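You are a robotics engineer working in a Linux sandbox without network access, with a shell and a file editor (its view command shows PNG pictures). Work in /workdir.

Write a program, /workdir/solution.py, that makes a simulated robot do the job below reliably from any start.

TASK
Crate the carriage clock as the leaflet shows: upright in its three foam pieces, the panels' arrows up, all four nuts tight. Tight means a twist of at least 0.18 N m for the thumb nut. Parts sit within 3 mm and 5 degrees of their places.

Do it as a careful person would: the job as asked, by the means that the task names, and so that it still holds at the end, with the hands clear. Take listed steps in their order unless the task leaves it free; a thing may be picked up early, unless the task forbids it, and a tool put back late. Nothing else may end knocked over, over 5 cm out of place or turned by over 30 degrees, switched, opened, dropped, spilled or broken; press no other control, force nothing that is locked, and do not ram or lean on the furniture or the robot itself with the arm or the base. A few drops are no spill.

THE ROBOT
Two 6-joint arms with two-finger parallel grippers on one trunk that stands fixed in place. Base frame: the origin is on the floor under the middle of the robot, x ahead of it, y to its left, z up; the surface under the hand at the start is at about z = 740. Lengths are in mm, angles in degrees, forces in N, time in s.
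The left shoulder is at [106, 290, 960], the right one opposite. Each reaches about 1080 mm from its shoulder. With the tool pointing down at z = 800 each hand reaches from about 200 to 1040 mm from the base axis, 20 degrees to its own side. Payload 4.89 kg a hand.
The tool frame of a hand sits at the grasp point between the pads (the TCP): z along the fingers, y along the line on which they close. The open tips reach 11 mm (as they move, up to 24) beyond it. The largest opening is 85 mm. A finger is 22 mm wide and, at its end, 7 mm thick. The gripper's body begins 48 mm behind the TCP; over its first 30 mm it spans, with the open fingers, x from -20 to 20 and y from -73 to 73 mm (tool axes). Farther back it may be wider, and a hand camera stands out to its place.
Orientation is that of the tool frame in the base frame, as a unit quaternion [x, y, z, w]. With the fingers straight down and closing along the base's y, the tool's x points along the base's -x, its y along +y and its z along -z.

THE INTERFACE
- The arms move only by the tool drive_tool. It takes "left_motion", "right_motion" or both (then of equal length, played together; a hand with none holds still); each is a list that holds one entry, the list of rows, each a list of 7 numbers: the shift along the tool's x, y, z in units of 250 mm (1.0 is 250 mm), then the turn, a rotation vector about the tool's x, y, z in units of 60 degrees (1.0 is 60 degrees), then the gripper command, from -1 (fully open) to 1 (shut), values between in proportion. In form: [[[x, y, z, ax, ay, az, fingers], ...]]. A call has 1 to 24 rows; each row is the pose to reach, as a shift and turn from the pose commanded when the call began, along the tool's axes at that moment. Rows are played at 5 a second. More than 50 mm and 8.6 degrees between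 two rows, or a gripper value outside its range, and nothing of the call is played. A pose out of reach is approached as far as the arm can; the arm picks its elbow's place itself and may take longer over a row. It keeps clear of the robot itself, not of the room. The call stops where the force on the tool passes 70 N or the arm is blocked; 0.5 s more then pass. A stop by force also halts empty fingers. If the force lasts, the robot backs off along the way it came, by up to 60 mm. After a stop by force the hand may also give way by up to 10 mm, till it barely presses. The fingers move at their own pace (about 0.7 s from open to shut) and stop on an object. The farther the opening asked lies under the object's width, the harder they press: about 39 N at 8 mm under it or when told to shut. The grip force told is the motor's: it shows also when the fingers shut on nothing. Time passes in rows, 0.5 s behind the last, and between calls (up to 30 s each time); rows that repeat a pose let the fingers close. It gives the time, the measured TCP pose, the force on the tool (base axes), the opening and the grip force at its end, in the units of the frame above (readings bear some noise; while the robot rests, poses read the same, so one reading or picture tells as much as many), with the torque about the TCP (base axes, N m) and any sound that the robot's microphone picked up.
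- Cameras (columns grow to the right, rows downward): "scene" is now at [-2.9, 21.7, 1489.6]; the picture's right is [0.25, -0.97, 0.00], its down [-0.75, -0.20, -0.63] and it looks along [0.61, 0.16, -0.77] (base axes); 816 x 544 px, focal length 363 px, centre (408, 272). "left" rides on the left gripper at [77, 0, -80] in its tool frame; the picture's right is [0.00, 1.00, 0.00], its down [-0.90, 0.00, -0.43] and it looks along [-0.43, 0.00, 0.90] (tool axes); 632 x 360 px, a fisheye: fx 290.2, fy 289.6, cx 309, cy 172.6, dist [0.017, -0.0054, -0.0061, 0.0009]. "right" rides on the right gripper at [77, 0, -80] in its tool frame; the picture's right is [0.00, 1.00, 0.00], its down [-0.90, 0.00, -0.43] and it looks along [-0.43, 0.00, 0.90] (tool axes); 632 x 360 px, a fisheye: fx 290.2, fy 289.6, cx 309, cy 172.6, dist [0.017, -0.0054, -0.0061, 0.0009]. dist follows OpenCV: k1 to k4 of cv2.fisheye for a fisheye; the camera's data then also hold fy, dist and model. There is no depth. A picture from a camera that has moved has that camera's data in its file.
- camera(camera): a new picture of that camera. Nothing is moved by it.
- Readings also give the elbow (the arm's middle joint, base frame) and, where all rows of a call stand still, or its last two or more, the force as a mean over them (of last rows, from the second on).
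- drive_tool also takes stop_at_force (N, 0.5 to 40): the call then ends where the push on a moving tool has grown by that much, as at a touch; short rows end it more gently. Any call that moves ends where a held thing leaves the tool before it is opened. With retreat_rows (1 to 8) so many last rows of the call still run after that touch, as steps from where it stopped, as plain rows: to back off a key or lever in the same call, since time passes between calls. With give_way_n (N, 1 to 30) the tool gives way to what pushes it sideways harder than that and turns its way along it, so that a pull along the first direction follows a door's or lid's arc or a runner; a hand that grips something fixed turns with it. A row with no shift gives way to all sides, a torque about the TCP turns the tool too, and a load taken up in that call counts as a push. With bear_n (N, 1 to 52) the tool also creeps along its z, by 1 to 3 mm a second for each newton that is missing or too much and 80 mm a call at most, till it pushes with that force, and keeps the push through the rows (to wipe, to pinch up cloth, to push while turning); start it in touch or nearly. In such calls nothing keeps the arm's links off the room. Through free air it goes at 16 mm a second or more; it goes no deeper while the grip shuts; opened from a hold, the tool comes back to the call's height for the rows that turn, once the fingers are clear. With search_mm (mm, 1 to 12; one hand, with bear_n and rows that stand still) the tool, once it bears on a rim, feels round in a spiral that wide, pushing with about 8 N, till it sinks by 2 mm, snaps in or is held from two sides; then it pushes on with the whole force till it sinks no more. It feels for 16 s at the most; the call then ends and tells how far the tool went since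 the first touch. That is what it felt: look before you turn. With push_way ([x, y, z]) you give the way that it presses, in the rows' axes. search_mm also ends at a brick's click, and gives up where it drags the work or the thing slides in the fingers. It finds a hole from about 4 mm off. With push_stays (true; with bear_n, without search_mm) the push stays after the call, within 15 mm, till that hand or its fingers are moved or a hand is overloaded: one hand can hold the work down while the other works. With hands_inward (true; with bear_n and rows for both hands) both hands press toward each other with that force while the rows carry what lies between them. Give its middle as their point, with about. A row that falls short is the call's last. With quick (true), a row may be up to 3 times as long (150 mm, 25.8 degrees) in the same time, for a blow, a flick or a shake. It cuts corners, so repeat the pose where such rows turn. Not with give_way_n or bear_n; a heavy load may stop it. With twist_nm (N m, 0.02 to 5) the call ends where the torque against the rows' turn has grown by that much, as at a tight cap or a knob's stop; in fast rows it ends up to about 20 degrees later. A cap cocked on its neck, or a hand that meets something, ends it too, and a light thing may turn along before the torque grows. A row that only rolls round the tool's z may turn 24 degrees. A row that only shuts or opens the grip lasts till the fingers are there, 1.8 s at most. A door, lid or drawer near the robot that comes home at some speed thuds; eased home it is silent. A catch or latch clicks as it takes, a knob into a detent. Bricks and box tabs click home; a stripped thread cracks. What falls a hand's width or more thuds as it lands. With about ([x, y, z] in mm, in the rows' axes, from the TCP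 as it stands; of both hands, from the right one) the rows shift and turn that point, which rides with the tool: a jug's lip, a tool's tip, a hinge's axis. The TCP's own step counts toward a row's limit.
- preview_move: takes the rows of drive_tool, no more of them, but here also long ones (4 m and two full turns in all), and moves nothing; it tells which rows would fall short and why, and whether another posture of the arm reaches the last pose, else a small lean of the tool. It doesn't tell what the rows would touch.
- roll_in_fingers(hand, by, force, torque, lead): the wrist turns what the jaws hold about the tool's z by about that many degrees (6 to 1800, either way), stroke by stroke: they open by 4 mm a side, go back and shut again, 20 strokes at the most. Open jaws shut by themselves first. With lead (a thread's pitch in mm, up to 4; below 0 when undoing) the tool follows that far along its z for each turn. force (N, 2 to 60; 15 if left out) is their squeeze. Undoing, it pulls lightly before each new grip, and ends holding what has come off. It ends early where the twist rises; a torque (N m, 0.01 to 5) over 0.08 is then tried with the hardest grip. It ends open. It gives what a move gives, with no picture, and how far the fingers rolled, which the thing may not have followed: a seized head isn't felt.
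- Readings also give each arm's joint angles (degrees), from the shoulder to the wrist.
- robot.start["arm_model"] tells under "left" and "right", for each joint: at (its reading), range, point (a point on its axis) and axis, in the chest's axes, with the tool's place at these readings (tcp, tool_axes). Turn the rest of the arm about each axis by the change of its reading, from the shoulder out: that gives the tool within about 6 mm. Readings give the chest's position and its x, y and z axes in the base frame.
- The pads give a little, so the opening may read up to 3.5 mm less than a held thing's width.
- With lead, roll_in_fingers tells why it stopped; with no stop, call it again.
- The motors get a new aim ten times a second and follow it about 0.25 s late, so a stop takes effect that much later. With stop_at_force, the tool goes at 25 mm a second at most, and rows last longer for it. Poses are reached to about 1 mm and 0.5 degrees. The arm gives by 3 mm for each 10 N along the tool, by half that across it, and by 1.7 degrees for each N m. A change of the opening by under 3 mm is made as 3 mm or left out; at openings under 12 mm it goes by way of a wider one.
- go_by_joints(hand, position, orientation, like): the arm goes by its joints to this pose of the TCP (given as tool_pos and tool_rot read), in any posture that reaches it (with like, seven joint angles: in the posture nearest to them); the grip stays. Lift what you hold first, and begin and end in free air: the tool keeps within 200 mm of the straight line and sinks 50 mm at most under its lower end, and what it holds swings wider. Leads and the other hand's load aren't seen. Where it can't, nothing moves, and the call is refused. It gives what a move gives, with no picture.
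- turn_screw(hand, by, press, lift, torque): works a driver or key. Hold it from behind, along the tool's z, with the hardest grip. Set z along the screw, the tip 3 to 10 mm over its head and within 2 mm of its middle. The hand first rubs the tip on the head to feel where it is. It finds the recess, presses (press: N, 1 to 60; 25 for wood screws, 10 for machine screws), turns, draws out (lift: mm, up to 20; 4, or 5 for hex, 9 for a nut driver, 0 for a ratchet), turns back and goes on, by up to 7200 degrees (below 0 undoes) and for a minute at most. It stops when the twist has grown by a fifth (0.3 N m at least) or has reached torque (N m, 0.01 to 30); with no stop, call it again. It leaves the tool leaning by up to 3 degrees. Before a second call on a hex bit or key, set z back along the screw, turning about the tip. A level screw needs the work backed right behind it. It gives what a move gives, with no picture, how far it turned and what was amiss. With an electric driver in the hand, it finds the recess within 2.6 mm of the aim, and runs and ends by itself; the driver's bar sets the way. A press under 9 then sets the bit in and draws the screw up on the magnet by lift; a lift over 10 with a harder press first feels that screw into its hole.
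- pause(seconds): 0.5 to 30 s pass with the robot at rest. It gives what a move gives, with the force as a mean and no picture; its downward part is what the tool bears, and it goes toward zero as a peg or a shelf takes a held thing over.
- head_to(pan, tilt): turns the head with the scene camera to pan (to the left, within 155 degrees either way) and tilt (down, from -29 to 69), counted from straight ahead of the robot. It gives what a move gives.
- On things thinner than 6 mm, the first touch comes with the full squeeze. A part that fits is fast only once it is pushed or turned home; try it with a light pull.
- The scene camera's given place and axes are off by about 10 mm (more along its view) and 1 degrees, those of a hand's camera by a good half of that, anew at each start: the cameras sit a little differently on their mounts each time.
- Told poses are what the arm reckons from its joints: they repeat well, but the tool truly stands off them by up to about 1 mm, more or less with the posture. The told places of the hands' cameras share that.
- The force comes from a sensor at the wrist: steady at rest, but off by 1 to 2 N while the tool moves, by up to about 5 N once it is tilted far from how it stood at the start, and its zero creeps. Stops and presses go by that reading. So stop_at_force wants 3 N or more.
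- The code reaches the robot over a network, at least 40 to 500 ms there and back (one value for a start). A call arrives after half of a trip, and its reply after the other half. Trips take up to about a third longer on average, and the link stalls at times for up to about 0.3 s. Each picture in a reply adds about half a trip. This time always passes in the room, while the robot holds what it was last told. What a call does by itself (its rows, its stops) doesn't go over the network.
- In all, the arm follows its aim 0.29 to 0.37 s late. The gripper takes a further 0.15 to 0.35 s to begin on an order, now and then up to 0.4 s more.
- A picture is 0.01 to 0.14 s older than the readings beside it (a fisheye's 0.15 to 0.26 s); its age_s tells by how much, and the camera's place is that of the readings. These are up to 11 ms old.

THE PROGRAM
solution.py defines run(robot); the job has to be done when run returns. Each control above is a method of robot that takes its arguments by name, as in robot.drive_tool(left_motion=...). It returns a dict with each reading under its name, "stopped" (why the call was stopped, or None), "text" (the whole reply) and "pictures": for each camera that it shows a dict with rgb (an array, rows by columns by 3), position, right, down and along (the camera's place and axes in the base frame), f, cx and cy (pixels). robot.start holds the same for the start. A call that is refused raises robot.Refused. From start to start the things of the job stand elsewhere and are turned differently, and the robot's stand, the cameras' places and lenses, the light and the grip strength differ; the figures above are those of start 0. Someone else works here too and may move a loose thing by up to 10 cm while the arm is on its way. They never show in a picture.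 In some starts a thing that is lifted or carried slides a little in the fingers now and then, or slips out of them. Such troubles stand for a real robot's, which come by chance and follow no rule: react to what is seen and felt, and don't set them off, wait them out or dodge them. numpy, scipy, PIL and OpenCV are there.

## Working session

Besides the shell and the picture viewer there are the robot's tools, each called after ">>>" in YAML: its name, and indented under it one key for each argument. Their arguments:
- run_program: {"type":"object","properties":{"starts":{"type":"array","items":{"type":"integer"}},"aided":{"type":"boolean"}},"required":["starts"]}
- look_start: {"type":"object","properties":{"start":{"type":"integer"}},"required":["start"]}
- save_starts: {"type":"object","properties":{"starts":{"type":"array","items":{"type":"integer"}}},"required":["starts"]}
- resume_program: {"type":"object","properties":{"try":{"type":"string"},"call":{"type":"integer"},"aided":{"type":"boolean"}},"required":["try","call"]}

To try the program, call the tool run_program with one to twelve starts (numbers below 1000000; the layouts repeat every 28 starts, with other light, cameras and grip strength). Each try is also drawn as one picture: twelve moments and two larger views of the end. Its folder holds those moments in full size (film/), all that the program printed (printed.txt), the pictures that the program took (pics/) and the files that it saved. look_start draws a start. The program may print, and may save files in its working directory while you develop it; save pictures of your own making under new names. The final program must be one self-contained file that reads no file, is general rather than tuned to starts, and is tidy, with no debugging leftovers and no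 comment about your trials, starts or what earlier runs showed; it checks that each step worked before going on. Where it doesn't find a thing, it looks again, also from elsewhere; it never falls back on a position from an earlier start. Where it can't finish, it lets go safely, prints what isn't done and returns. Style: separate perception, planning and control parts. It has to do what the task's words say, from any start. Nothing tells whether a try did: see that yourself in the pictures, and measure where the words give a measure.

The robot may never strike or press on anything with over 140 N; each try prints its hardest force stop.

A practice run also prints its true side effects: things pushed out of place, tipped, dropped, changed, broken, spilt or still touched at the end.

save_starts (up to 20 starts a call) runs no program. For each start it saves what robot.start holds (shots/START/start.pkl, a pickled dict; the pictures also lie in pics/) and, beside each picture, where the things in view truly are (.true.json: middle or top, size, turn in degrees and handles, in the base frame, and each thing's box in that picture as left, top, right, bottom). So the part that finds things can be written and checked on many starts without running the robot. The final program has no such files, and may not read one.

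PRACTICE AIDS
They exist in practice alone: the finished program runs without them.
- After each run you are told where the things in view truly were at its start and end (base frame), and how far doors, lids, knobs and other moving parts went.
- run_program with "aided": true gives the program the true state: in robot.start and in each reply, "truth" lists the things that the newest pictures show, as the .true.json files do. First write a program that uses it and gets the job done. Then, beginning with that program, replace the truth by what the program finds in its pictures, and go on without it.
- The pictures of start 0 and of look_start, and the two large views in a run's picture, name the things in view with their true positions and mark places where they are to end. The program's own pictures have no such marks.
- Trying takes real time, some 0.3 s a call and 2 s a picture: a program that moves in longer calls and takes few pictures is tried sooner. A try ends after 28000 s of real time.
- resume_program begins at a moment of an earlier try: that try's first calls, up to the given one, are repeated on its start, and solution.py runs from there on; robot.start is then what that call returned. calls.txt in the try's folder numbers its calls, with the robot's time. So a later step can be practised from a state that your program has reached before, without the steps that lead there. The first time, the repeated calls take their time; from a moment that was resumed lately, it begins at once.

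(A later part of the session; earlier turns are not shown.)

```bash
cd /workdir && cat src/e_*.py
```

```text
from d_finding import *


# ======================================================================
# Perception: what is known about the bench
# ======================================================================

BENCH_GRID = (np.arange(300.0, 800, 10), np.arange(-500.0, 700, 10))
LARGE_KINDS = ("base", "cradle", "collar", "pad", "clock", "top", "bar")
SEEN, GONE = 0.40, 0.27     # merits of a body that a close view confirms, and rules out
SOME_COLOUR = 0.35          # the share of its colour that a known body still shows in shade or glare
SEATED = (0.6, 0.6, 0.02, 0.02, 0.02, 1.5)      # the play of a part in the crate
LYING = (2, 2, 2, 2, 2, 2)

# How a held part may lie otherwise than thought, in the tool's axes.
FIRM = (0.3, 0.1, 0.01, 0.01, 0.01, 0.01)
SANK = (0.7, 0.2, 2.5, 0.3, 0.1, 0.3)
SLID = (2, 0.3, 3, 0.4, 0.6, 0.5)
TIPPED = (2, 0.3, 3, 0.4, 3, 0.5)
FLOATING = (1.5, 0.4, 4, 0.4, 1.5, 0.6)


def in_tool_axes(body, spread):
    """The covariance of a held body's pose."""
    back = inv(body.T)
    carry = block_diag(back[:3, :3], back[:3, :3])
    carry[:3, 3:] = np.radians(np.cross(back[:3, 3], back[:3, :3].T).T)
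    return carry @ np.diag(np.square(spread)) @ carry.T


def twist(part):
    """By how much a packed part is turned on its seat."""
    return gap(part.slot.T, part.T)[1]


def strays(part):
    """How far a packed part is off its seat, as a share of its play."""
    off = np.abs(twist_between(part.slot.T, part.T))
    return max(off[:2].max() / part.slot.play[0], off[5] / part.slot.play[1])


class Scene:
    """The bodies on the bench and in the crate, clutter that is none of them, and where the bench is bare."""

    def __init__(self):
        self.bodies = []
        self.doubted = []
        self.clutter = np.zeros((0, 3))
        self.bare = np.zeros([len(axis) for axis in BENCH_GRID], bool)

    @property
    def base(self):
        return next((body for body in self.bodies if body.kind == "base"), None)

    def loose(self, kind):
        return [body for body in self.bodies if body.kind == kind and not body.sits_on]

    def packed(self, *kinds):
        return [body for body in self.bodies if body.sits_on and (body.kind in kinds or not kinds)]

    def lacking(self, kind):
        return LOOKS[kind].count - sum(body.kind == kind for body in self.bodies)

    def without(self, *bodies):
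        return [body for body in self.bodies if body not in bodies]

    def begin(self, views_by_hand):
        """Calibrate the hands' cameras on a first survey, and find what it shows."""
        pads, views = [], sum(views_by_hand, [])
        for own in views_by_hand:
            pads += calibrate_on_fingers(own)
            calibrate_tint(own)
        finder = Finder(views)
        finder.add_missing(self.bodies, LARGE_KINDS, SURE)
        free = {**{view.mount: MOUNT_SPREAD for view in views}, **{body: RESTING for body in self.bodies}}
        fit(free, views, fixed=pads, arm_spread=ARM_SPREAD, reaches=(4, 3, 2))
        self._find(finder)
        self._map(finder)

    def search(self, views, wanted=None):
        """Bring the loose things up to date with new views; a wanted kind is sought lying anyhow, too."""
        finder = Finder(views, list(self.doubted))
        for body in [body for body in self.bodies if body.kind != "base" and not body.sits_on]:
            near, look = best_views(body, views, 4), LOOKS[body.kind]
            if sum(shown_share(body, view, self.bodies) > 0.4 for view in near) >= 3:
                if finder.settle(body, self.bodies, SOME_COLOUR, 0.1 * bool(look.mark)) < SEEN - look.doubt:
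                    self.doubt(body)
        self._find(finder)
        if wanted:
            finder.add_missing(self.bodies, [wanted], LIKELY, anyhow=True)
        self.clutter = self._unexplained(self.clutter)

    def doubt(self, body):
        """Drop a body, until it is found anew."""
        self.bodies.remove(body)
        self.doubted.append(body)

    def _find(self, finder):
        had_base = self.base
        for least in (SURE, LIKELY):
            finder.add_missing(self.bodies, LOOKS, least)
        if self.base and not had_base or not self.packed():
            self._face_robot()

    def _face_robot(self):
        """The base looks the same from four sides: its front is the side that faces the robot."""
        if self.base:
            off = -90 - yaw_of(self.base.T)
            self.base.T = self.base.T @ pose(rot=rot_z(off - wrap(off, 90)))

    def _unexplained(self, points):
        return points[inside_share(points[:, None], self.bodies, 9.0) == 0]

    def _map(self, finder):
        lengths = np.linalg.norm(finder.lines[:, 1] - finder.lines[:, 0], axis=1)
        points = np.concatenate([np.linspace(*line, int(length / 6) + 2) for line, length in zip(finder.lines, lengths)]
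                                + [np.zeros((0, 3))])
        points = self._unexplained(points[points[:, 2] > TABLE_Z + 15])
        self.clutter = points[cKDTree(points).query_ball_point(points, 15, return_length=True) > 9]
        spots = grid_points(*BENCH_GRID, [TABLE_Z])
        hits, seen = np.zeros(len(spots)), np.zeros(len(spots))
        for view in finder.views:
            cells = view.cells(view.project(spots))
            shown = view.clear[cells] & (np.linalg.norm(spots[:, :2] - view.camera[:2, 3], axis=1) < 280)
            shown[shown] = ~hidden(spots[shown], view, self.bodies)
            hits, seen = hits + (view.mask("mat")[cells] & shown), seen + shown
        covered = inside_share(spots[:, None], self.bodies, 10.0) > 0
        self.bare = ndimage.binary_closing(((hits > 0.6 * seen) | covered).reshape(self.bare.shape))

    def bare_spots(self, radius):
        """Points of the bench that have nothing but the job's things within a radius."""
        room = ndimage.distance_transform_edt(self.bare, sampling=10.0)
        return grid_points(*BENCH_GRID, [TABLE_Z])[room.ravel() > radius]

    def track(self, part, views):
        """Refit a part to close views, if they show it there or nearby; tells its merit."""
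        level, kept = set_down(part.kind, part.T[None])
        kept = kept[0] and not part.sits_on and part.T[2, 2] > 0
        spread = np.minimum(LOOKS[part.kind].spread if kept else LYING, 3)
        start, tried = part.T, []
        for width in (0, 1, 4):
            part.T = level[0] if kept and part.kind != "panel" else start
            if width:
                climb(part, views, np.where(spread < 2, spread, spread * width), (1.0, 0.5, 0.25, 0.12), 500)
            fit({part: spread}, views, self.bodies, reaches=(6, 4, 3, 2))
            tried.append((merit(part, views, self.bodies, SOME_COLOUR) - LOOKS[part.kind].doubt * bool(width), part.T))
            if tried[-1][0] > 0.73 - LOOKS[part.kind].doubt:
                break
        worth, found = max(tried, key=lambda t: t[0])
        part.T = found if worth > SEEN else start
        if worth > SEEN and part.kind == "post" and abs(part.world[2, 2]) > 0.9:
            turn_right_way(part, views, self.bodies, 0.04 if part.sits_on else 0.0)
        elif part.kind == "clock" and part.sits_on:
            turn_right_way(part, views, self.bodies, -0.2)      # the dial has to show
        note("  track", part.kind, [round(t[0], 2) for t in tried], twist_between(start, part.T))  # dev
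        return worth

    def rules_out(self, part, view):
        fit({}, [view], self.bodies, [part], reaches=())
        return merit(part, [view], self.bodies, SOME_COLOUR) < GONE

    @staticmethod
    def slips(load, view):
        """Guesses at how a held part lies, each with its spread and with the merit that it has to gain."""
        start, doubt, down = load.T, LOOKS[load.kind].doubt, -view.tool[2, :3]
        if load.kind == "panel":
            return [(start, FIRM, 0)] + [(shifted(start, drop * down), SANK, doubt) for drop in (0, 4, 8)]
        slips = grid_points((0, -5, 5, -10, 10), (0, -5, 5, 10), (0, -6, 6, -12, 12, -20, 20))
        pivot = pose((0, 0, tip_reach(view.opening) - 10))
        stack = pivot @ poses(slips[:, [0, 0, 1]] * (1, 0, 1), spin(slips[:, 2:] * (0, 1, 0))) @ inv(pivot) @ start
        votes = edge_votes(load.shape, view.tool @ stack, view, 400)[0]
        moved = [(start, SLID, doubt / 2), (shifted(start, 5 * down), SLID, doubt), (start, TIPPED, doubt + 0.04),
                 *[(T, TIPPED, doubt + 0.06) for T in stack[np.argsort(-votes)[:4]]]]
        return [(start, FIRM, 0)] + [(T, spread, gain + LOOKS[load.kind].gleam) for T, spread, gain in moved]

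    def track_load(self, load, view, floating):
        """Refit a held part, which keeps its place unless the view shows that it slid; tells its merit."""
        start, doubt, tried = load.T, LOOKS[load.kind].doubt, []
        for load.T, spread, handicap in self.slips(load, view):
            fit({load: in_tool_axes(load, FLOATING if floating else spread)}, [view], self.bodies,
                reaches=(10, 6, 3, 2) if handicap else (5, 3, 2))
            tried.append((merit(load, [view], self.bodies, SOME_COLOUR) - handicap, load.T))
            if len(tried) == 4 and max(worth for worth, _ in tried) > 0.75 - 2 * doubt:
                break
        worth, found = max(tried, key=lambda t: t[0])
        load.T = found if worth > GONE else start
        note("  load", load.kind, np.round([t[0] for t in tried], 2), twist_between(pose(), found @ inv(start)))  # dev
        return worth

    def seat(self, part, slot, views):
        """Count a part as packed if the views show it in its slot, else as loose where it seems to be."""
        part.T, part.slot, part.sits_on = slot.T, slot, self.base
        self.track_crate(views)
        seated, worth, doubt = part.T, merit(part, views, self.bodies, SOME_COLOUR), LOOKS[part.kind].doubt
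        elsewhere = self.track(part, views) > worth + doubt + 0.04 and gap(seated, part.T)[0] > 2.5
        elsewhere |= gap(seated, part.T)[1] > 45
        note("  seated", slot.kind, round(worth, 2), elsewhere, twist_between(slot.T, seated), [round(strays(p), 1) for p in self.packed("cradle")])  # dev
        if worth > SEEN - doubt and not elsewhere:
            part.T = seated
            if strays(part) < 1 and not self.cradle_shifted():
                return True
        self.unpack(part)
        return False

    def cradle_shifted(self):
        """Whether the cradle has been pushed so far aside that it will be in the way of the posts."""
        return not self.packed("post") and any(strays(cradle) > 1.6 for cradle in self.packed("cradle"))

    @staticmethod
    def unpack(*parts):
        for part in parts:
            part.T, part.sits_on = part.world, None

    def track_crate(self, views, load=None):
        """Refit the base and what is packed on it; tells whether the views show them there or nearby."""
        base, packed = self.base, self.packed()
        crate, others = [base] + packed, self.bodies + ([load] if load else [])
        base.T = flat_pose(*base.T[:2, 3], TABLE_Z, yaw_of(base.T))
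        start, tried = [base.T] + [blend(part.slot.T, part.T, 0.5) for part in packed], []
        for width in (0, 1, 4):
            for body, T in zip(crate, start):
                body.T = T
            if width:
                climb(base, views, np.multiply((4, 4, 0, 0, 0, 2), width), (1.0, 0.5, 0.25, 0.12), 400,
                      self.packed("post", "top", "bar"))
            free = {base: (2, 2, 0.5, 0.08, 0.08, 1), **{part: SEATED for part in packed}}
            matches = fit(free, views, others, reaches=(5, 3, 2))
            votes = np.concatenate([match.agreement() for match in matches] + [np.zeros(10)])
            tried.append((votes.mean() - 0.02 * width, [body.T for body in crate]))
            if tried[0][0] > 0.58:
                break
        worth, found = max(tried, key=lambda t: t[0])
        for body, T in zip(crate, found if worth > SEEN else start):
            body.T = T
        note("  crate", [round(t[0], 2) for t in tried], len(votes), twist_between(start[0], found[0]))  # dev
        return worth > SEEN

    def find_crate(self, views):
        """Look for a crate that has been moved far; tells whether it was found."""
        base = self.base
        for found in Finder(views).find("base", 1, self.without(base, *self.packed()), LIKELY - 0.1):
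            off = yaw_of(base.T) - yaw_of(found.T)
            base.T = found.T @ pose(rot=rot_z(off - wrap(off, 90)))
            return True
        return False
```

```bash
cd /workdir && sed -n 190,238p src/b_shapes.py; sed -n 1,95p src/c_camera.py
```

```text
    """The two grey finger pads as the hand's own camera sees them."""
    half, tip = opening / 2, tip_reach(opening)
    return Shape(both_fingers([(-10.8, 10.8, half + 0.1, half + 6.9, tip - 38.2, tip - 3.4)]), step=1.5)


@dataclass(eq=False)
class Body:
    """A shape at a pose T: in the base frame, in the frame of the body it sits on, or in a hand's tool frame."""
    kind: str
    T: np.ndarray
    on_hand: bool = False
    shape: Shape = None
    sits_on: object = None
    slot: object = None           # its place on that body
    support: float = 0.0
    only_in: object = None

    def __post_init__(self):
        self.shape = self.shape or SHAPES[self.kind]

    @property
    def world(self):
        return self.sits_on.T @ self.T if self.sits_on else self.T

    def pose_in(self, view):
        return view.tool @ self.T if self.on_hand else self.world

    @property
    def centre(self):
        return apply(self.world, self.shape.centre)

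    @property
    def corners(self):
        return apply(self.world, self.shape.corners)


def clearance(shape, T, bodies, enough=12.0):
    """The least gap between a shape at a pose and some bodies, negative where they overlap."""
    least = enough
    for body in bodies:
        if np.linalg.norm(apply(T, shape.centre) - body.centre) > shape.radius + body.shape.radius + enough:
            continue
        between = inv(body.world) @ T
        for a, b, D in ((shape, body.shape, between), (body.shape, shape, inv(between))):
            points = apply(D, a.points)
            points = points[within(points, b.bounds, max(least, 0.0))]
            if len(points):
                least = min(least, float(box_distance(points, b.solids).min()))
    return least
from b_shapes import *


# ======================================================================
# Perception: hand cameras and the fitting of shapes to their pictures
# ======================================================================

NOMINAL_MOUNT = pose((77.0, 0.0, -80.0), rot_z(90) @ rot_x(-25.55))

# Ranges of log red/green and log blue/green, both counted from the bench mat's, and of log brightness.
COLOURS = {
    "mat": ((-0.06, 0.06), (-0.06, 0.06), (4.2, 6.0)),
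    "plywood": ((0.05, 0.55), (-0.65, -0.13), (3.0, 6.0)),
    "pine": ((0.20, 0.75), (-0.95, -0.33), (2.9, 6.0)),
    "mahogany": ((0.22, 0.65), (-0.52, -0.06), (3.4, 5.3)),
    "brass": ((-0.02, 0.60), (-1.70, -0.45), (3.0, 6.0)),
    "pink": ((0.16, 0.55), (0.00, 0.26), (4.3, 6.0)),
    "white": ((-0.01, 0.22), (-0.10, 0.12), (4.3, 6.0)),
    "paper": ((-0.05, 0.30), (-0.30, 0.12), (4.2, 6.0)),
    "black": ((-0.10, 0.20), (-0.08, 0.20), (2.4, 4.5)),
    "red": ((0.58, 3.00), (-0.40, 0.35), (2.8, 6.0)),
}


class Lens:
    """Projection of a pinhole or fisheye camera, from the data of one of its pictures."""

    def __init__(self, picture):
        self.focal = np.array([picture["f"], picture.get("fy", picture["f"])], float)
        self.middle = np.array([picture["cx"], picture["cy"]], float)
        self.fisheye = picture.get("model") == "fisheye"
        self.dist = np.resize(np.append(picture.get("dist", []), np.zeros(4)), 4)
        self.size = np.array(picture["rgb"].shape[1::-1])

    def _radius(self, angle):
        if not self.fisheye:
            return np.tan(np.minimum(angle, 1.5))
        k, t = self.dist.tolist(), angle * angle
        return angle * (1 + t * (k[0] + t * (k[1] + t * (k[2] + t * k[3]))))

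    def project(self, local):
        r = np.hypot(local[..., 0], local[..., 1]) + 1e-6
        scale = self._radius(np.minimum(np.arctan2(r, local[..., 2]), 1.5)) / r
        return local[..., :2] * scale[..., None] * self.focal.astype(local.dtype) + self.middle.astype(local.dtype)

    def rays(self, pixels):
        d = (np.asarray(pixels, float) - self.middle) / self.focal
        r = np.linalg.norm(d, axis=-1, keepdims=True) + 1e-9
        angles = np.linspace(0, 1.45, 400)
        angle = np.interp(r, self._radius(angles), angles)
        return np.concatenate([d / r * np.sin(angle), np.cos(angle)], -1)

    def covers(self, pixels, margin=4):
        inside = ((pixels > margin) & (pixels < self.size - 1 - margin)).all(-1)
        return inside & (np.linalg.norm((pixels - self.middle) / self.focal, axis=-1) < 1.04)


class Mount:
    """Where a camera truly sits on its hand, and the tint in which it shows the bench mat."""

    def __init__(self):
        self.T = NOMINAL_MOUNT.copy()
        self.tint = np.zeros(3)


class View:
    """One picture of a hand camera, with the pose and opening of that hand."""

    def __init__(self, picture, mount, tool, opening):
        self.rgb = np.ascontiguousarray(picture["rgb"][..., :3], np.uint8)
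        self.lens = Lens(picture)
        self.mount = mount
        self.opening = opening
        self._masks = {}
        left, _, right = np.linalg.svd(np.column_stack([picture[k] for k in ("right", "down", "along")]))
        self.tool = pose(tool[:3, 3], left @ right @ NOMINAL_MOUNT[:3, :3].T)

    @property
    def camera(self):
        return self.tool @ self.mount.T

    @cached_property
    def finger_boxes(self):
        boxes = hand_shape(round(self.opening)).boxes
        return boxes[boxes[:, 1, 2] > -80]

    @cached_property
    def tints(self):
        logs = np.log(cv2.GaussianBlur(self.rgb, (3, 3), 0).astype(np.float32) + 12)
        return np.dstack([logs[..., 0] - logs[..., 1], logs[..., 2] - logs[..., 1], logs.mean(2)])

    def mask(self, colour):
        if colour not in self._masks:
            low, high = np.transpose(COLOURS[colour]) + self.mount.tint
            self._masks[colour] = cv2.inRange(self.tints, low, high) > 0
```

```bash
cd /workdir && cat src/f_*.py src/g_*.py src/i_*.py
```

```text
from e_scene import *


# ======================================================================
# Planning: what the arms can reach
# ======================================================================

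WRIST_BACK, WRIST_RADIUS = 242.0, 60.0


class Chain:
    """The kinematics of one arm, in the base frame."""

    MARGINS = np.array([5.0, 5.0, 14.0, 5.0, 5.0, 6.0])

    def __init__(self, model, chest):
        self.moving = [k for k, (low, high) in enumerate(model["range"]) if low < high]
        self.zero = np.array(model["at"])[self.moving]
        self.low, self.high = np.array(model["range"])[self.moving].T
        self.points = apply(chest, model["point"])[self.moving]
        self.axes = unit(np.array(model["axis"])[self.moving] @ chest[:3, :3].T)
        self.tool = chest @ pose(model["tcp"], np.transpose(model["tool_axes"]))
        self.yaw_signs = np.sign([self.axes[0, 2], -self.axes[5] @ self.tool[:3, 2]])
        self.shoulder = self.points[0]
        self.home = np.array([450.0, self.shoulder[1] / 2, 1000.0])

    def stretch(self, tool):
        """A rough cost of how far out and across the arm has to reach; infinite where it surely can't."""
        distance = np.linalg.norm(tool[:3, 3] - WRIST_BACK * tool[:3, 2] - self.shoulder)
        across = max(0.0, -tool[1, 3] * np.sign(self.shoulder[1]))
        return math.inf if distance > 950 else (distance / 800) ** 4 + (across / 150) ** 2

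    def wrist_points(self, joints):
        """Points along the middle of the wrist's links."""
        tool, points, _ = self.forward(joints)
        points[5] = backed(tool, WRIST_BACK)[:3, 3]
        return points_along(np.stack([points[2:5], points[3:6]], 1), 6).reshape(-1, 3)[3:]

    def forward(self, joints):
        """The tool's pose, and a point and the direction of each joint's axis."""
        turns = spin(self.axes * (joints - self.zero)[:, None])
        T, points, axes = np.eye(4), [], []
        for point, axis, turn in zip(self.points, self.axes, turns):
            points.append(apply(T, point))
            axes.append(T[:3, :3] @ axis)
            T = T @ pose(point - turn @ point, turn)
        return T @ self.tool, np.array(points), np.array(axes)

    def solve(self, target):
        """Joint angles for a tool pose, in the posture of the start; None where it is out of reach."""
        if math.isinf(self.stretch(target)):
            return None
        joints = self.zero.copy()
        joints[5] += self.yaw_signs[1] * wrap(heading_of(target) - heading_of(self.tool))
        for _ in range(25):
            T, points, axes = self.forward(joints)
            error = np.concatenate([target[:3, 3] - T[:3, 3], 4 * rotvec_of(target[:3, :3] @ T[:3, :3].T)])
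            if np.abs(error).max() < 1.0:
                joints[5] = wrap(joints[5])
                inside = (joints > self.low + self.MARGINS) & (joints < self.high - self.MARGINS)
                return joints if inside.all() else None
            J = np.vstack([np.radians(np.cross(axes, T[:3, 3] - points)).T, 4 * axes.T])
            step = np.linalg.solve(J.T @ J + 0.02 * np.eye(6), J.T @ error)
            joints = joints + step * min(1.0, 25.0 / np.abs(step).max())
            joints[2] = max(joints[2], 8.0)
        return None

    def turn_between(self, start, goal):
        """The change of heading that takes the wrist from one pose to another without unwinding."""
        turn = wrap(heading_of(goal) - heading_of(start))
        a, b = self.solve(start), self.solve(goal)
        if a is None or b is None:
            return turn
        by_joints = self.yaw_signs @ (b - a)[[0, 5]]
        return by_joints + wrap(turn - by_joints)

    def misses(self, waypoints):
        """How many poses on the way along some waypoints are out of reach."""
        legs = [leg(a, b, self.turn_between(a, b), 44.0) for a, b in zip(waypoints, waypoints[1:])]
        return sum(self.solve(tool) is None for tools in legs for tool in tools[::-2])


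def leg(start, goal, turn, step):
    """Tool poses along a straight line, eased at both ends, with the heading changing by the given turn."""
    heading, lean, swing = heading_of(start), lean_of(start), lean_of(goal) - lean_of(start)
    way = goal[:3, 3] - start[:3, 3]
    rows = max(np.linalg.norm(way) / step, (abs(turn) + np.linalg.norm(swing)) / 7.5)
    speeds = np.ones(max(1, math.ceil(rows)))
    if rows > 0.3:
        speeds = np.concatenate([[0.4], speeds, [0.4, 0.1]])
    return [tool_pose(start[:3, 3] + share * way, heading + share * turn, lean + share * swing)
            for share in np.cumsum(speeds) / speeds.sum()]
from f_reach import *


# ======================================================================
# Planning: the leaflet's steps, and the ways to hold each part
# ======================================================================

@dataclass(eq=False)
class Slot:
    """A part's place in the base's frame, whose y points away from the robot."""
    kind: str
    T: np.ndarray
    ledges: tuple                 # the heights over its seat at which the part may meet a rim, from the top down
    play: tuple = (3.0, 5.0)      # how far off and turned it may sit, so that the next parts still fit
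    bias: tuple = (0.0, 0.0)      # where to aim within its play
    push: float = 4.0             # the force that slides it in
    release: float = 0.0          # the height at which it is let go, where the fingers can't follow it

    @property
    def entry(self):
        return self.ledges[0]

    @property
    def over_rods(self):
        """The height over its seat at which the part is level with the rods' ends."""
        return ROD_TOP_Z - self.T[2, 3] - SHAPES[self.kind].bounds[0, 2]

    def widen(self):
        """Ask a little less of the next attempt."""
        self.play = np.minimum(np.multiply(self.play, 1.15), Slot.play)

    @property
    def asides(self):
        """Shifts at which a part that sticks may find its way; those away from the foam come first."""
        outward = math.degrees(math.atan2(self.T[1, 3], self.T[0, 3]))
        rings = ((1.5, (0, 60, -60, 120, -120, 180)), (2.8, (30, -30, 90, -90, 150, -150)))
        return [rot_z(outward + angle) @ (radius, 0, 0) for radius, angles in rings for angle in angles]


def leaflet():
    """The places in the leaflet's order; of like ones, those far from the robot come first."""
    corners = [(k, *ROD_XY[k]) for k in (3, 2, 0, 1)]
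    sides = [(0, ROD_OFFSET, 0), (-ROD_OFFSET, 0, 90), (ROD_OFFSET, 0, 90), (0, -ROD_OFFSET, 0)]
    return [Slot("cradle", flat_pose(0, 0, DECK_Z), (10,), (1.2, 0.9)),
            Slot("clock", flat_pose(0, 0, 38), (22,)),
            Slot("collar", flat_pose(0, 0, 60), (53, 45), (1.4, 1.0), release=7),
            *[Slot("post", flat_pose(x, y, 81, 90 * k), (146, 88, 34, 8), bias=0.4 * np.sign((x, y)), push=9)
              for k, x, y in corners],
            *[Slot("panel", flat_pose(x, y, DECK_Z, yaw), (110, 88, 34), (2.5, 2.5), push=6) for x, y, yaw in sides],
            Slot("pad", flat_pose(0, 0, 114), (22,), release=2),
            Slot("top", flat_pose(0, 0, 136), (36,)),
            *[Slot("bar", flat_pose(0, y, 142), (30,)) for y in (ROD_OFFSET, -ROD_OFFSET)],
            *[Slot("nut", flat_pose(x, y, 154), (18,)) for _, x, y in corners]]


def panel_by_corner(end, outward, aside, height, tilt, swing=0.0):
    """A panel's pose in its slot's frame, given by one lower corner: the other one is raised by the tilt."""
    corner = pose((end * SHAPES["panel"].bounds[1, 0], 0, 0))
    return corner @ pose((end * outward, aside, height), rot_z(swing) @ rot_y(end * tilt)) @ inv(corner)


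@dataclass
class Hold:
    """How a kind of part is taken. Foam is held from inside its holes, so that it keeps its shape."""
    width: float          # the opening while it is held
    openings: tuple       # on the way in and out
    top: float            # the height of the face that the fingers reach over
    depths: tuple         # and how far they do
    turns: tuple          # directions of the closing axis
    leans: tuple = (0, 15, 30)
    slides: tuple = (0,)  # along the part, from its middle
    shallow: tuple = (0,)  # of a leaning hand: toward its own side of the part
    soft: bool = False
    lift: float = 4.0     # a pull that lifts it, and nothing that it may hang on


QUARTERS, HALVES, ANY_TURN = (0, 90, 180, 270), (0, 180), tuple(range(0, 360, 15))
HOLDS = {
    "cradle": Hold(41, (15,), 34, (17,), QUARTERS, soft=True, lift=5.5),
    "collar": Hold(41, (20,), 54, (13, 7), QUARTERS, soft=True, lift=5.5),
    "pad": Hold(77, (58,), 20, (10,), (90, 270), (0, 15), soft=True, lift=5.5),
    "clock": Hold(48, (68, 58), 67, (30, 45), QUARTERS, (0, 15, 30, 45), shallow=(0, 10), lift=7.0),
    "post": Hold(30, (48, 38), 55, (19, 35, 50, 66), QUARTERS, (0, 10, 20, 30, 40, 50, 60, 75, 90),
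                 shallow=(0, 7, 15)),
    "panel": Hold(6, (22, 14), 109, (19,), HALVES, (0, 10, 20, 30), (0, -20, 20)),
    "top": Hold(18, (36,), 20, (12.5,), HALVES, lift=5.0),
    "bar": Hold(24, (42, 32), 12, (10,), HALVES, slides=(0, -25, 25)),
    "nut": Hold(27, (44, 35), NUT_HEIGHT, (13.5, 10), ANY_TURN, (0, 15, 30, 45), shallow=(0, 4)),
}


def symmetries(kind):
    """The turns that leave a part looking the same."""
    if kind == "post":
        return [pose(), END_OVER_END]
    turns = {"clock": (0,), "top": (0,), "cradle": QUARTERS, "collar": QUARTERS, "nut": ANY_TURN[::2]}
    return [pose(rot=rot_z(turn)) for turn in turns.get(kind, HALVES)]


def resting_poses(kind):
    """How a part can be left on the bench, each with a cost: upright, or on its side on the way to that."""
    shape = SHAPES[kind]
    turns = [(0, pose())] + [(0, END_OVER_END)] * (kind == "post")
    if kind in ("post", "clock", "nut"):
        turns += [(14, pose(rot=rot_y(90) @ rot_z(roll))) for roll in (ANY_TURN if kind == "nut" else QUARTERS)]
    turns = [(cost, T @ pose(-shape.centre)) for cost, T in turns]
    return [(cost, shifted(T, -UP * apply(T, shape.hull)[:, 2].min())) for cost, T in turns]


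@dataclass(eq=False)
class Grasp:
    """The tool's pose in a part's frame."""
    T: np.ndarray
    lean: float
    cost: float
    plain: bool       # over the part's middle and not too deep, as fits into the crate


@lru_cache(maxsize=None)
def grasps(kind):
    """The hand may lean about its closing axis, so the pads always lie flat on the part."""
    hold, part, found = HOLDS[kind], Body(kind, pose()), []
    leans = sorted({sign * lean for lean in hold.leans for sign in (1, -1)})
    for lean, depth, slide, shallow in itertools.product(leans, hold.depths, hold.slides, hold.shallow):
        if shallow and abs(lean) < 30:
            continue
        pad_z = hold.top - depth + 10 * math.cos(math.radians(lean)) + 11 * abs(math.sin(math.radians(lean)))
        pads = tool_pose((slide + shallow * np.sign(lean), 0, pad_z), 0, (0, lean, 0))
        cost = abs(slide) / 15 + shallow / 6 + (lean / 35) ** 2 * (depth == hold.depths[0])
        cost += 4 * (depth < hold.depths[0])
        for turn in hold.turns:
            T = flat_pose(0, 0, 0, turn) @ backed(pads, tip_reach(hold.width) - 10)
            if clearance(hand_shape(hold.openings[-1]), T, [part]) > (-2 if hold.soft else 2.5):
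                found.append(Grasp(T, lean, cost, depth <= hold.depths[0] and not shallow))
    if kind == "post":
        found += [replace(grasp, T=END_OVER_END @ grasp.T) for grasp in found]
    return found
from h_planner import *


# ======================================================================
# Control: the arms
# ======================================================================

ROWS_PER_CALL = 20
FELL_SHORT, LOAD_LEFT, TIGHT = "the arm fell short", "held thing left", "torque asked for"


class Link:
    """The robot's calls, and its newest readings."""

    def __init__(self, robot):
        self.robot = robot
        self.readings = dict(robot.start)

    def call(self, name, **arguments):
        reply = getattr(self.robot, name)(**arguments)
        self.readings.update(reply)
        return reply

    def drive(self, paths, **options):
        """Play a list of tool poses for one arm or each of both; tells why it stopped early, if it did."""
        count = max(map(len, paths.values()))
        for part in np.array_split(np.arange(count), -(-count // ROWS_PER_CALL)):
            pieces = {arm: [path[min(k, len(path) - 1)] for k in part] for arm, path in paths.items()}
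            motions = {f"{arm.side}_motion": [arm.rows(piece)] for arm, piece in pieces.items()}
            slight = {arm: gap(arm.commanded, piece[-1])[0] < 25 for arm, piece in pieces.items()}
            stopped = self.call("drive_tool", **motions, **options)["stopped"]
            if "bear_n" in options:
                return stopped
            for arm, piece in pieces.items():
                short = gap(arm.tool, piece[-1])
                arm.aim = piece[-1] if slight[arm] and not stopped and max(short) < 3.5 else None
                stopped = stopped or (FELL_SHORT if max(short) > 9 else None)
            if stopped:
                return stopped
        return None


class Arm:
    """One arm with its gripper and camera."""

    def __init__(self, link, side):
        self.link, self.side = link, side
        start = link.readings
        self.chain = Chain(start["arm_model"][side], pose(start["chest position"], np.transpose(start["chest axes"])))
        self.posture = list(self.reading("joint angles"))
        self.mount = Mount()
        self.grip = -1.0
        self.load = None
        self.aim = None

    def reading(self, name):
        return self.link.readings[f"{self.side}_{name}"]

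    @property
    def tool(self):
        return pose(self.reading("tool_pos"), Rotation.from_quat(self.reading("tool_rot")).as_matrix())

    @property
    def commanded(self):
        """The pose from which rows count: after a short move its aim, which the tool follows only roughly."""
        return self.tool if self.aim is None else self.aim

    @property
    def opening(self):
        return float(self.reading("grip_width"))

    def rows(self, path):
        """Rows for drive_tool; a step that is too long for one row is cut short, and made up by the next."""
        rows, last = [], self.commanded
        for goal in path:
            distance, angle = gap(last, goal)
            last = blend(last, goal, 1 / max(1.0, distance / 49.5, angle / 8.5))
            step = inv(self.commanded) @ last
            rows.append([*map(float, step[:3, 3] / 250), *map(float, rotvec_of(step) / 60), self.grip])
        return rows

    def legs(self, waypoints, step=44.0):
        return [leg(start, goal, self.chain.turn_between(start, goal), step)
                for start, goal in zip([self.tool, *waypoints], waypoints)]

    def move(self, *waypoints, step=44.0, **options):
        """Move along straight legs, as many of them in a call as fit."""
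        legs = self.legs(waypoints, step)
        while legs:
            path = legs.pop(0)
            while legs and len(path) + len(legs[0]) <= ROWS_PER_CALL:
                path += legs.pop(0)
            stopped = self.link.drive({self: path}, **options)
            if stopped:
                return stopped
        return None

    def touch(self, *stretches, force=4.0):
        """Move along stretches (goal, mm a row) until the last goal or a touch."""
        path = [self.commanded]
        for goal, step in stretches:
            start, (distance, angle) = path[-1], gap(path[-1], goal)
            count = max(1, math.ceil(distance / step), math.ceil(angle / 6))
            path += [blend(start, goal, k / count) for k in range(1, count + 1)]
        return self.link.drive({self: path[1:]}, stop_at_force=force)

    def peck(self, goals, force, step, slack):
        """Go down to some poses in turn, each from just over the last touch; tells which is the first it gets near."""
        level = self.tool[2, 3]
        for k, goal in enumerate(goals):
            self.touch((at_height(goal, level + 2.5), 2), (goal, step), force=force)
            if self.tool[2, 3] > goal[2, 3] + slack and (not k or self.tool[2, 3] > level + 1):
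                self.touch((goal, step), force=force)      # a rub can pass for a touch where the way turns
            level = min(level, self.tool[2, 3])
            note("  peck", self.tool[2, 3] - goal[2, 3])  # dev
            if level < goal[2, 3] + slack:
                return k
        return None

    def unwind(self):
        """Go by the joints to the middle of the arm's reach, into the posture of the start."""
        self.aim = None
        with contextlib.suppress(self.link.robot.Refused):
            self.link.call("go_by_joints", hand=self.side, position=(self.chain.home + UP * 80).tolist(),
                           orientation=Rotation.from_matrix(DOWN).as_quat().tolist(), like=self.posture)

    def rise(self, height, step=20.0):
        return self.move(shifted(self.tool, UP * height), step=step)

    def feel_in(self, width, force=8.0):
        """Bear down on a rim and feel round for the hole."""
        self.aim = None
        self.link.drive({self: [self.tool] * 2}, bear_n=force, search_mm=width, push_way=(-self.tool[2, :3]).tolist())

    def ask_opening(self, opening):
        """Set the opening that the fingers take with the next move."""
        self.grip = float(np.clip(1 - 2 * opening / 85.0, -1, 1))

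    def set_opening(self, opening):
        self.ask_opening(opening)
        if self.link.drive({self: [self.commanded] * 2}):
            self.link.drive({self: [self.commanded] * 2})

    def roll(self, angle, pitch, torque):
        self.aim = None
        reply = self.link.call("roll_in_fingers", hand=self.side, by=angle, lead=pitch, torque=torque)
        self.ask_opening(self.opening)
        return reply

    def look(self):
        picture = self.link.call("camera", camera=self.side)["pictures"][self.side]
        return View(picture, self.mount, self.tool, self.opening)
```

```bash
cd /workdir && cat src/h_*.py
```

```text
from g_grasps import *


# ======================================================================
# Planning: which hand takes which part, and along what route
# ======================================================================

HOVERS = (95.0, 42.0)       # how far behind a grasp the hand stops to look
HEADROOM = 15.0
MOST_LEAN = 62.0


class Skyline:
    """The height of the bodies over the bench, a little widened."""

    def __init__(self, bodies, widen=20):
        self.heights = np.full((130, 200), TABLE_Z)
        for body in bodies:
            corners, covered = body.corners, np.zeros(self.heights.shape, np.uint8)
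            cv2.fillConvexPoly(covered, cv2.convexHull(np.int32(self._cells(corners)[::-1]).T.copy()), 1)
            self.heights = np.maximum(self.heights, covered * corners[:, 2].max())
        self.heights = ndimage.maximum_filter(self.heights, 2 * (widen // 10) + 1)

    def _cells(self, points):
        return tuple(np.clip(np.rint(points[..., k] / 10).astype(int) + first, 0, size - 1)
                     for k, first, size in ((0, 0, 130), (1, 100, 200)))

    def rise(self, points, floor=TABLE_Z):
        """By how much points have to rise to be over everything."""
        return float((np.maximum(self.heights[self._cells(points)], floor) - points[..., 2]).max())


@dataclass(eq=False)
class Plan:
    """One hand takes a part and puts it into its slot, or, with no slot, upright on the bench."""
    side: str
    part: Body
    grasp: Grasp
    goal: np.ndarray = None     # the part's pose at the end, in the frame of the slot or the base frame
    slot: Slot = None
    opening_in: int = 0
    opening_out: int = 0

    @property
    def pick(self):
        return self.part.world @ self.grasp.T


def at_height(tool, z):
    return shifted(tool, UP * (z - tool[2, 3]))


def at_most(tool, x):
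    return shifted(tool, (min(0.0, x - tool[0, 3]), 0, 0))


def righted(tool, share):
    """A tool pose with only a share of its lean."""
    return tool_pose(tool[:3, 3], heading_of(tool), share * lean_of(tool))


def strain(tool):
    """How awkward a tool pose is: best is straight down, with the camera on the robot's side."""
    lean = math.degrees(math.acos(np.clip(-tool[2, 2], -1, 1)))
    return math.inf if lean > MOST_LEAN else (lean / 25) ** 2 + (heading_of(tool) / 90) ** 2


def cheapest(options, judge, limit=math.inf):
    """Of (cost, option) pairs, the one whose cost is least once the judge has added to it."""
    best, chosen = limit, None
    for cost, option in sorted(options, key=lambda pair: pair[0]):
        if cost >= best:
            break
        total = cost + judge(option)
        if total < best:
            best, chosen = total, option
    return best, chosen


class Planner:
    """Chooses grasps and routes for the scene as it is known."""

    def __init__(self, scene, chains):
        self.scene, self.chains = scene, chains
        self.failed_picks = []
        self._stations = {}

    @property
    def front(self):
        """Behind this x stand leaflets and other tall things: a hand goes there only straight ahead."""
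        return self.scene.base.T[0, 3] if self.scene.base else 550.0

    @staticmethod
    def side_for(place, busy):
        """The arm that looks at a place: the one at work, unless that has to reach far across."""
        return busy if busy and abs(place[1]) < 200 else "left" if place[1] > 0 else "right"

    def within_reach(self, side, tool):
        """A tool pose, drawn toward the arm's own side of the bench until the arm reaches it."""
        chain = self.chains[side]
        way = unit((chain.home - tool[:3, 3]) * (1, 1, 0))
        for distance in range(0, 500, 20):
            if chain.solve(shifted(tool, way * distance)) is not None:
                return shifted(tool, way * distance)
        return None

    @staticmethod
    def clear_height(skyline, tools, load, floor=TABLE_Z):
        """The height of the TCP at which the hand and its load pass over everything in some poses."""
        points = hand_shape(60).points[::5]
        if load:
            points = np.vstack([points, apply(load.T, load.shape.points[::4]), apply(load.T, load.shape.hull)])
        return skyline.rise(place_all(np.array([at_height(tool, 0) for tool in tools]), points), floor) + HEADROOM

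    def lifted(self, side, tool, load, skyline):
        """The pose over a tool pose from which the hand can come forward; None if it is out of reach."""
        way = leg(tool, at_most(tool, self.front), 0, 20)
        for floor in (TABLE_Z + 110, TABLE_Z):
            over = at_height(tool, max(tool[2, 3], self.clear_height(skyline, way, load, floor)))
            if self.chains[side].solve(over) is not None:
                return over
        return None

    def way_out(self, part):
        """The shift that takes a part beside the crate from under its edge; none if it can rise straight up."""
        base, crate = self.scene.base, [self.scene.base] + self.scene.packed()
        if np.abs(apply(inv(base.T), part.centre)[:2]).max() > base.shape.bounds[1, 0]:
            for shift in np.outer(range(0, 60, 10), unit((part.centre - base.centre) * (1, 1, 0)) + 0.1 * UP):
                if all(clearance(part.shape, shifted(part.world, shift + UP * height), crate, 2.0) > 1
                       for height in range(20, 180, 10)):
                    return shift
        return np.zeros(3)

    def route(self, side, start, goal, load):
        """Waypoints from one tool pose to another: up, forward, across, back and down."""
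        chain, skyline = self.chains[side], Skyline(self.scene.bodies)
        if np.linalg.norm((goal - start)[:2, 3]) < 12 and gap(start, goal)[1] < 6:
            return [at_height(goal if goal[2, 3] < start[2, 3] else start, max(start[2, 3], goal[2, 3])), goal]
        first, last = (self.lifted(side, tool, load, skyline) for tool in (start, goal))
        first, last = start if first is None else first, goal if last is None else last
        routes = []
        for inset, share in itertools.product(range(0, 200, 40), (1, 0.5, 0)):
            a, b = (at_most(righted(tool, share), self.front - inset) for tool in (first, last))
            across = leg(a, b, chain.turn_between(a, b), 20)
            if share < 1:
                across += leg(first, a, 0, 20) + leg(b, last, 0, 20)
            z = self.clear_height(skyline, across, load, TABLE_Z + 110)
            a, b = at_height(a, max(z, a[2, 3])), at_height(b, max(z, b[2, 3]))
            rise, sink = (at_height(tool, over[2, 3]) if share < 1 or tool[0, 3] <= self.front - inset else tool
                          for tool, over in ((first, a), (last, b)))
            points = [start]
            for point in (rise, a, b, sink, goal):
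                if max(gap(points[-1], point)) > 0.5:
                    points.append(point)
            routes.append((chain.misses(points), points[1:] or [goal]))
            if not routes[-1][0]:
                break
        return min(routes, key=lambda route: route[0])[1]

    def station(self, side, part, grasp, tools):
        """What it costs to have the hand at a grasp and on the way there, and the opening to have."""
        key = side, part, np.round(tools[0], 2).tobytes()
        if key not in self._stations:
            others, load = self.scene.without(part), Body(part.kind, inv(grasp.T), True)
            cost, opening = self.cramp(tools, HOLDS[part.kind], others)
            if math.isfinite(cost):
                cost += self.stretch(side, tools, load, others)
            if math.isfinite(cost):
                cost += self.snag(tools[0], HOLDS[part.kind], others)
            self._stations[key] = cost, opening
        return self._stations[key]

    @staticmethod
    def cramp(tools, hold, others):
        """The cost of too little room for the open hand, and the opening at which it is least."""
        best = (math.inf, 0)
        for opening in hold.openings:
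            hand = hand_shape(opening)
            room = clearance(hand, tools[0], others, 6.0 if hold.soft else min(6.0, (opening - hold.width) / 2))
            if room > -2 and apply(tools[0], hand.hull)[:, 2].min() > TABLE_Z + 0.5:
                room = min(clearance(hand, tool, others, room) for tool in tools[1:])
                best = min(best, (0.1 * (6 - room) ** 2 + 8 * max(0.0, 1 - room), opening), key=lambda b: b[0])
            if room >= 4:
                break
        return best

    @staticmethod
    def snag(tool, hold, others):
        """The cost of what the shut fingers may catch on, at a grasp and straight over it."""
        room = 3.0
        for height in (0, 12, 28, 50, 80):
            room = clearance(hand_shape(hold.width), shifted(tool, UP * height), others, room)
            if room < -0.5:
                return math.inf
        return (3 - room) ** 2

    def burden(self, part):
        """The cost of what lies on a part."""
        room = min(clearance(part.shape, shifted(part.world, UP * height), self.scene.without(part), -1.0)
                   for height in (10, 25, 50))
        return 3 * (-1 - room)

    def stretch(self, side, tools, load, others):
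        """Infinite where the arm can't get to a grasp and away with the load; else the cost of clutter there."""
        chain = self.chains[side]
        joints = chain.solve(tools[0])
        if joints is None or chain.solve(tools[-2]) is None or self.lifted(side, tools[0], load, Skyline(others)) is None:
            return math.inf
        wrist = chain.wrist_points(joints)
        if Skyline(others, 50).rise(wrist) > -WRIST_RADIUS:
            return math.inf
        clutter = self.scene.clutter[np.linalg.norm(self.scene.clutter - tools[0][:3, 3], axis=1) < 400]
        near_hand = box_distance(apply(inv(tools[0]), clutter), hand_shape(40).solids) < 12
        near_wrist = cKDTree(wrist).query(clutter)[0] < WRIST_RADIUS + 10
        return min((near_hand | near_wrist).sum() / 25, 6.0)

    def judge_pick(self, plan):
        tools = [backed(plan.pick, distance) for distance in (0, 15, 28, *HOVERS[::-1])]
        cost, plan.opening_in = self.station(plan.side, plan.part, plan.grasp, tools + [shifted(tools[-1], UP * 45)])
        alike = [np.abs(tools[0] - pick)[:3] < (0.3, 0.3, 0.3, 10) for pick in self.failed_picks]
        return cost + 6 * sum(test.all() for test in alike)

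    def judge_place(self, plan):
        frame = shifted(self.scene.base.T @ plan.slot.T, UP * plan.slot.release) if plan.slot else pose()
        place = frame @ plan.goal @ plan.grasp.T
        tools = [shifted(place, UP * height) for height in (0, 15, 40, 60)]
        cost, plan.opening_out = self.station(plan.side, plan.part, plan.grasp, tools)
        return cost

    def awkward(self, side, tool):
        return strain(tool) + self.chains[side].stretch(tool)

    def picks(self, parts, busy):
        """Every way to take one of some parts in which the hand doesn't lean too far, with a first cost."""
        self._stations = {}
        burdens = {part: self.burden(part) for part in parts}
        for side, part in itertools.product(self.chains, parts):
            for grasp in grasps(part.kind):
                cost = grasp.cost + self.awkward(side, part.world @ grasp.T) + 0.7 * (side != busy)
                cost += burdens[part] - min(burdens.values())
                if math.isfinite(cost):
                    yield cost, Plan(side, part, grasp)

    def straight_in(self, parts, slot, busy):
        """The best way to take one of some parts and put it into a slot, and its cost."""
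        options, target = [], self.scene.base.T @ slot.T
        for cost, plan in self.picks(parts, busy):
            if abs(plan.grasp.lean) <= (0 if slot.kind == "nut" else 30) and plan.grasp.plain:
                for turn in symmetries(slot.kind):
                    more = abs(plan.grasp.lean) / 4 + 1.5 * self.awkward(plan.side, target @ turn @ plan.grasp.T)
                    options.append((cost + more, replace(plan, goal=turn, slot=slot)))

        def judge(plan):
            cost = self.judge_pick(plan)
            return cost + self.judge_place(plan) if math.isfinite(cost) else cost

        return cheapest(options, judge)

    def free_spots(self, part, count=14):
        """Places for a part on the bench, with room round them and in easy reach of both arms, with their costs."""
        half = part.shape.bounds[1, :2]
        radius = np.linalg.norm(half)
        spots = self.scene.bare_spots(radius + 12)
        room = np.min([box_distance(apply(inv(body.world), spots), body.shape.bounds[None])
                       for body in self.scene.without(part)], 0)
        costs = np.linalg.norm((spots[:, :2] - (540, 0)) / (150, 250), axis=1) + 100 / np.clip(room - radius, 6, 70)
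        costs += np.maximum(spots[:, 0] - self.front - 40, 0) / 4
        costs[room < half.min() + 12] = np.inf
        chosen = []
        for k in np.argsort(costs)[:np.isfinite(costs).sum()]:
            if len(chosen) < count and all(np.linalg.norm(spots[k] - spots[j]) > 35 for j in chosen):
                chosen.append(k)
        return [(costs[k], spots[k]) for k in chosen]

    def put_down(self, plan, spots):
        """The best place to stand a part that is taken as planned, and its cost."""
        options = []
        for extra, rest in resting_poses(plan.part.kind):
            if math.isfinite(strain(rest @ plan.grasp.T)):
                for (cost, spot), yaw in itertools.product(spots, range(0, 360, 30)):
                    goal = flat_pose(*spot, yaw) @ rest
                    cost += extra + self.awkward(plan.side, goal @ plan.grasp.T)
                    options.append((cost, replace(plan, goal=goal, slot=None)))

        def judge(option):
            others = self.scene.without(plan.part)
            return self.judge_place(option) if clearance(plan.part.shape, option.goal, others) > 10 else math.inf

        return cheapest(options, judge)

    def by_way_of_bench(self, parts, busy):
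        """The best way to stand one of some parts on the bench, to be taken anew, and its cost."""
        whole, spots = {}, {part: self.free_spots(part) for part in parts}
        parts = [part for part in parts if spots[part]]

        def least_to_come(plan):
            return (plan.grasp.lean / 25) ** 2 + spots[plan.part][0][0]

        def judge(plan):
            cost = self.judge_pick(plan)
            if math.isfinite(cost):
                more, whole[plan] = self.put_down(plan, spots[plan.part])
                cost += more - least_to_come(plan)
            return cost

        cost, plan = cheapest([(cost + least_to_come(plan), plan) for cost, plan in self.picks(parts, busy)], judge)
        return cost, whole.get(plan)

    def next_move(self, parts, slot, busy):
        """A plan that brings one of some parts into a slot, or nearer to it; None if there is none."""
        upright = 0.55 if slot.kind == "panel" else 0.96
        cost, plan = self.straight_in([part for part in parts if abs(part.world[2, 2]) > upright], slot, busy)
        if cost > 20 and slot.kind != "panel":
            other_cost, other = self.by_way_of_bench(parts, busy)
            if other_cost + 10 < cost:
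                cost, plan = other_cost, other
        self.cost = cost  # dev
        return plan

    def by_the_edge(self, post, busy):
        """The best way to take hold of a post beside the panels in its grooves; None if there is none."""
        options = []
        for (cost, plan), aside in itertools.product(self.picks([post], busy), (-17, 17)):
            if plan.grasp.plain and abs(plan.grasp.lean) <= 30:
                T = shifted(plan.grasp.T, aside * np.cross(plan.grasp.T[:3, 1], UP))
                options.append((cost, replace(plan, grasp=replace(plan.grasp, T=T))))
        return cheapest(options, self.judge_pick)[1]

    def in_the_way(self):
        """The loose parts that lie in or on the base."""
        inside = Body("room", self.scene.base.T, shape=Shape([block(166, 166, DECK_Z - 4, ROD_TOP_Z)]))
        return [part for part in self.scene.bodies if part.kind in HOLDS and not part.sits_on
                and clearance(part.shape, part.T, [inside]) < 3]
```

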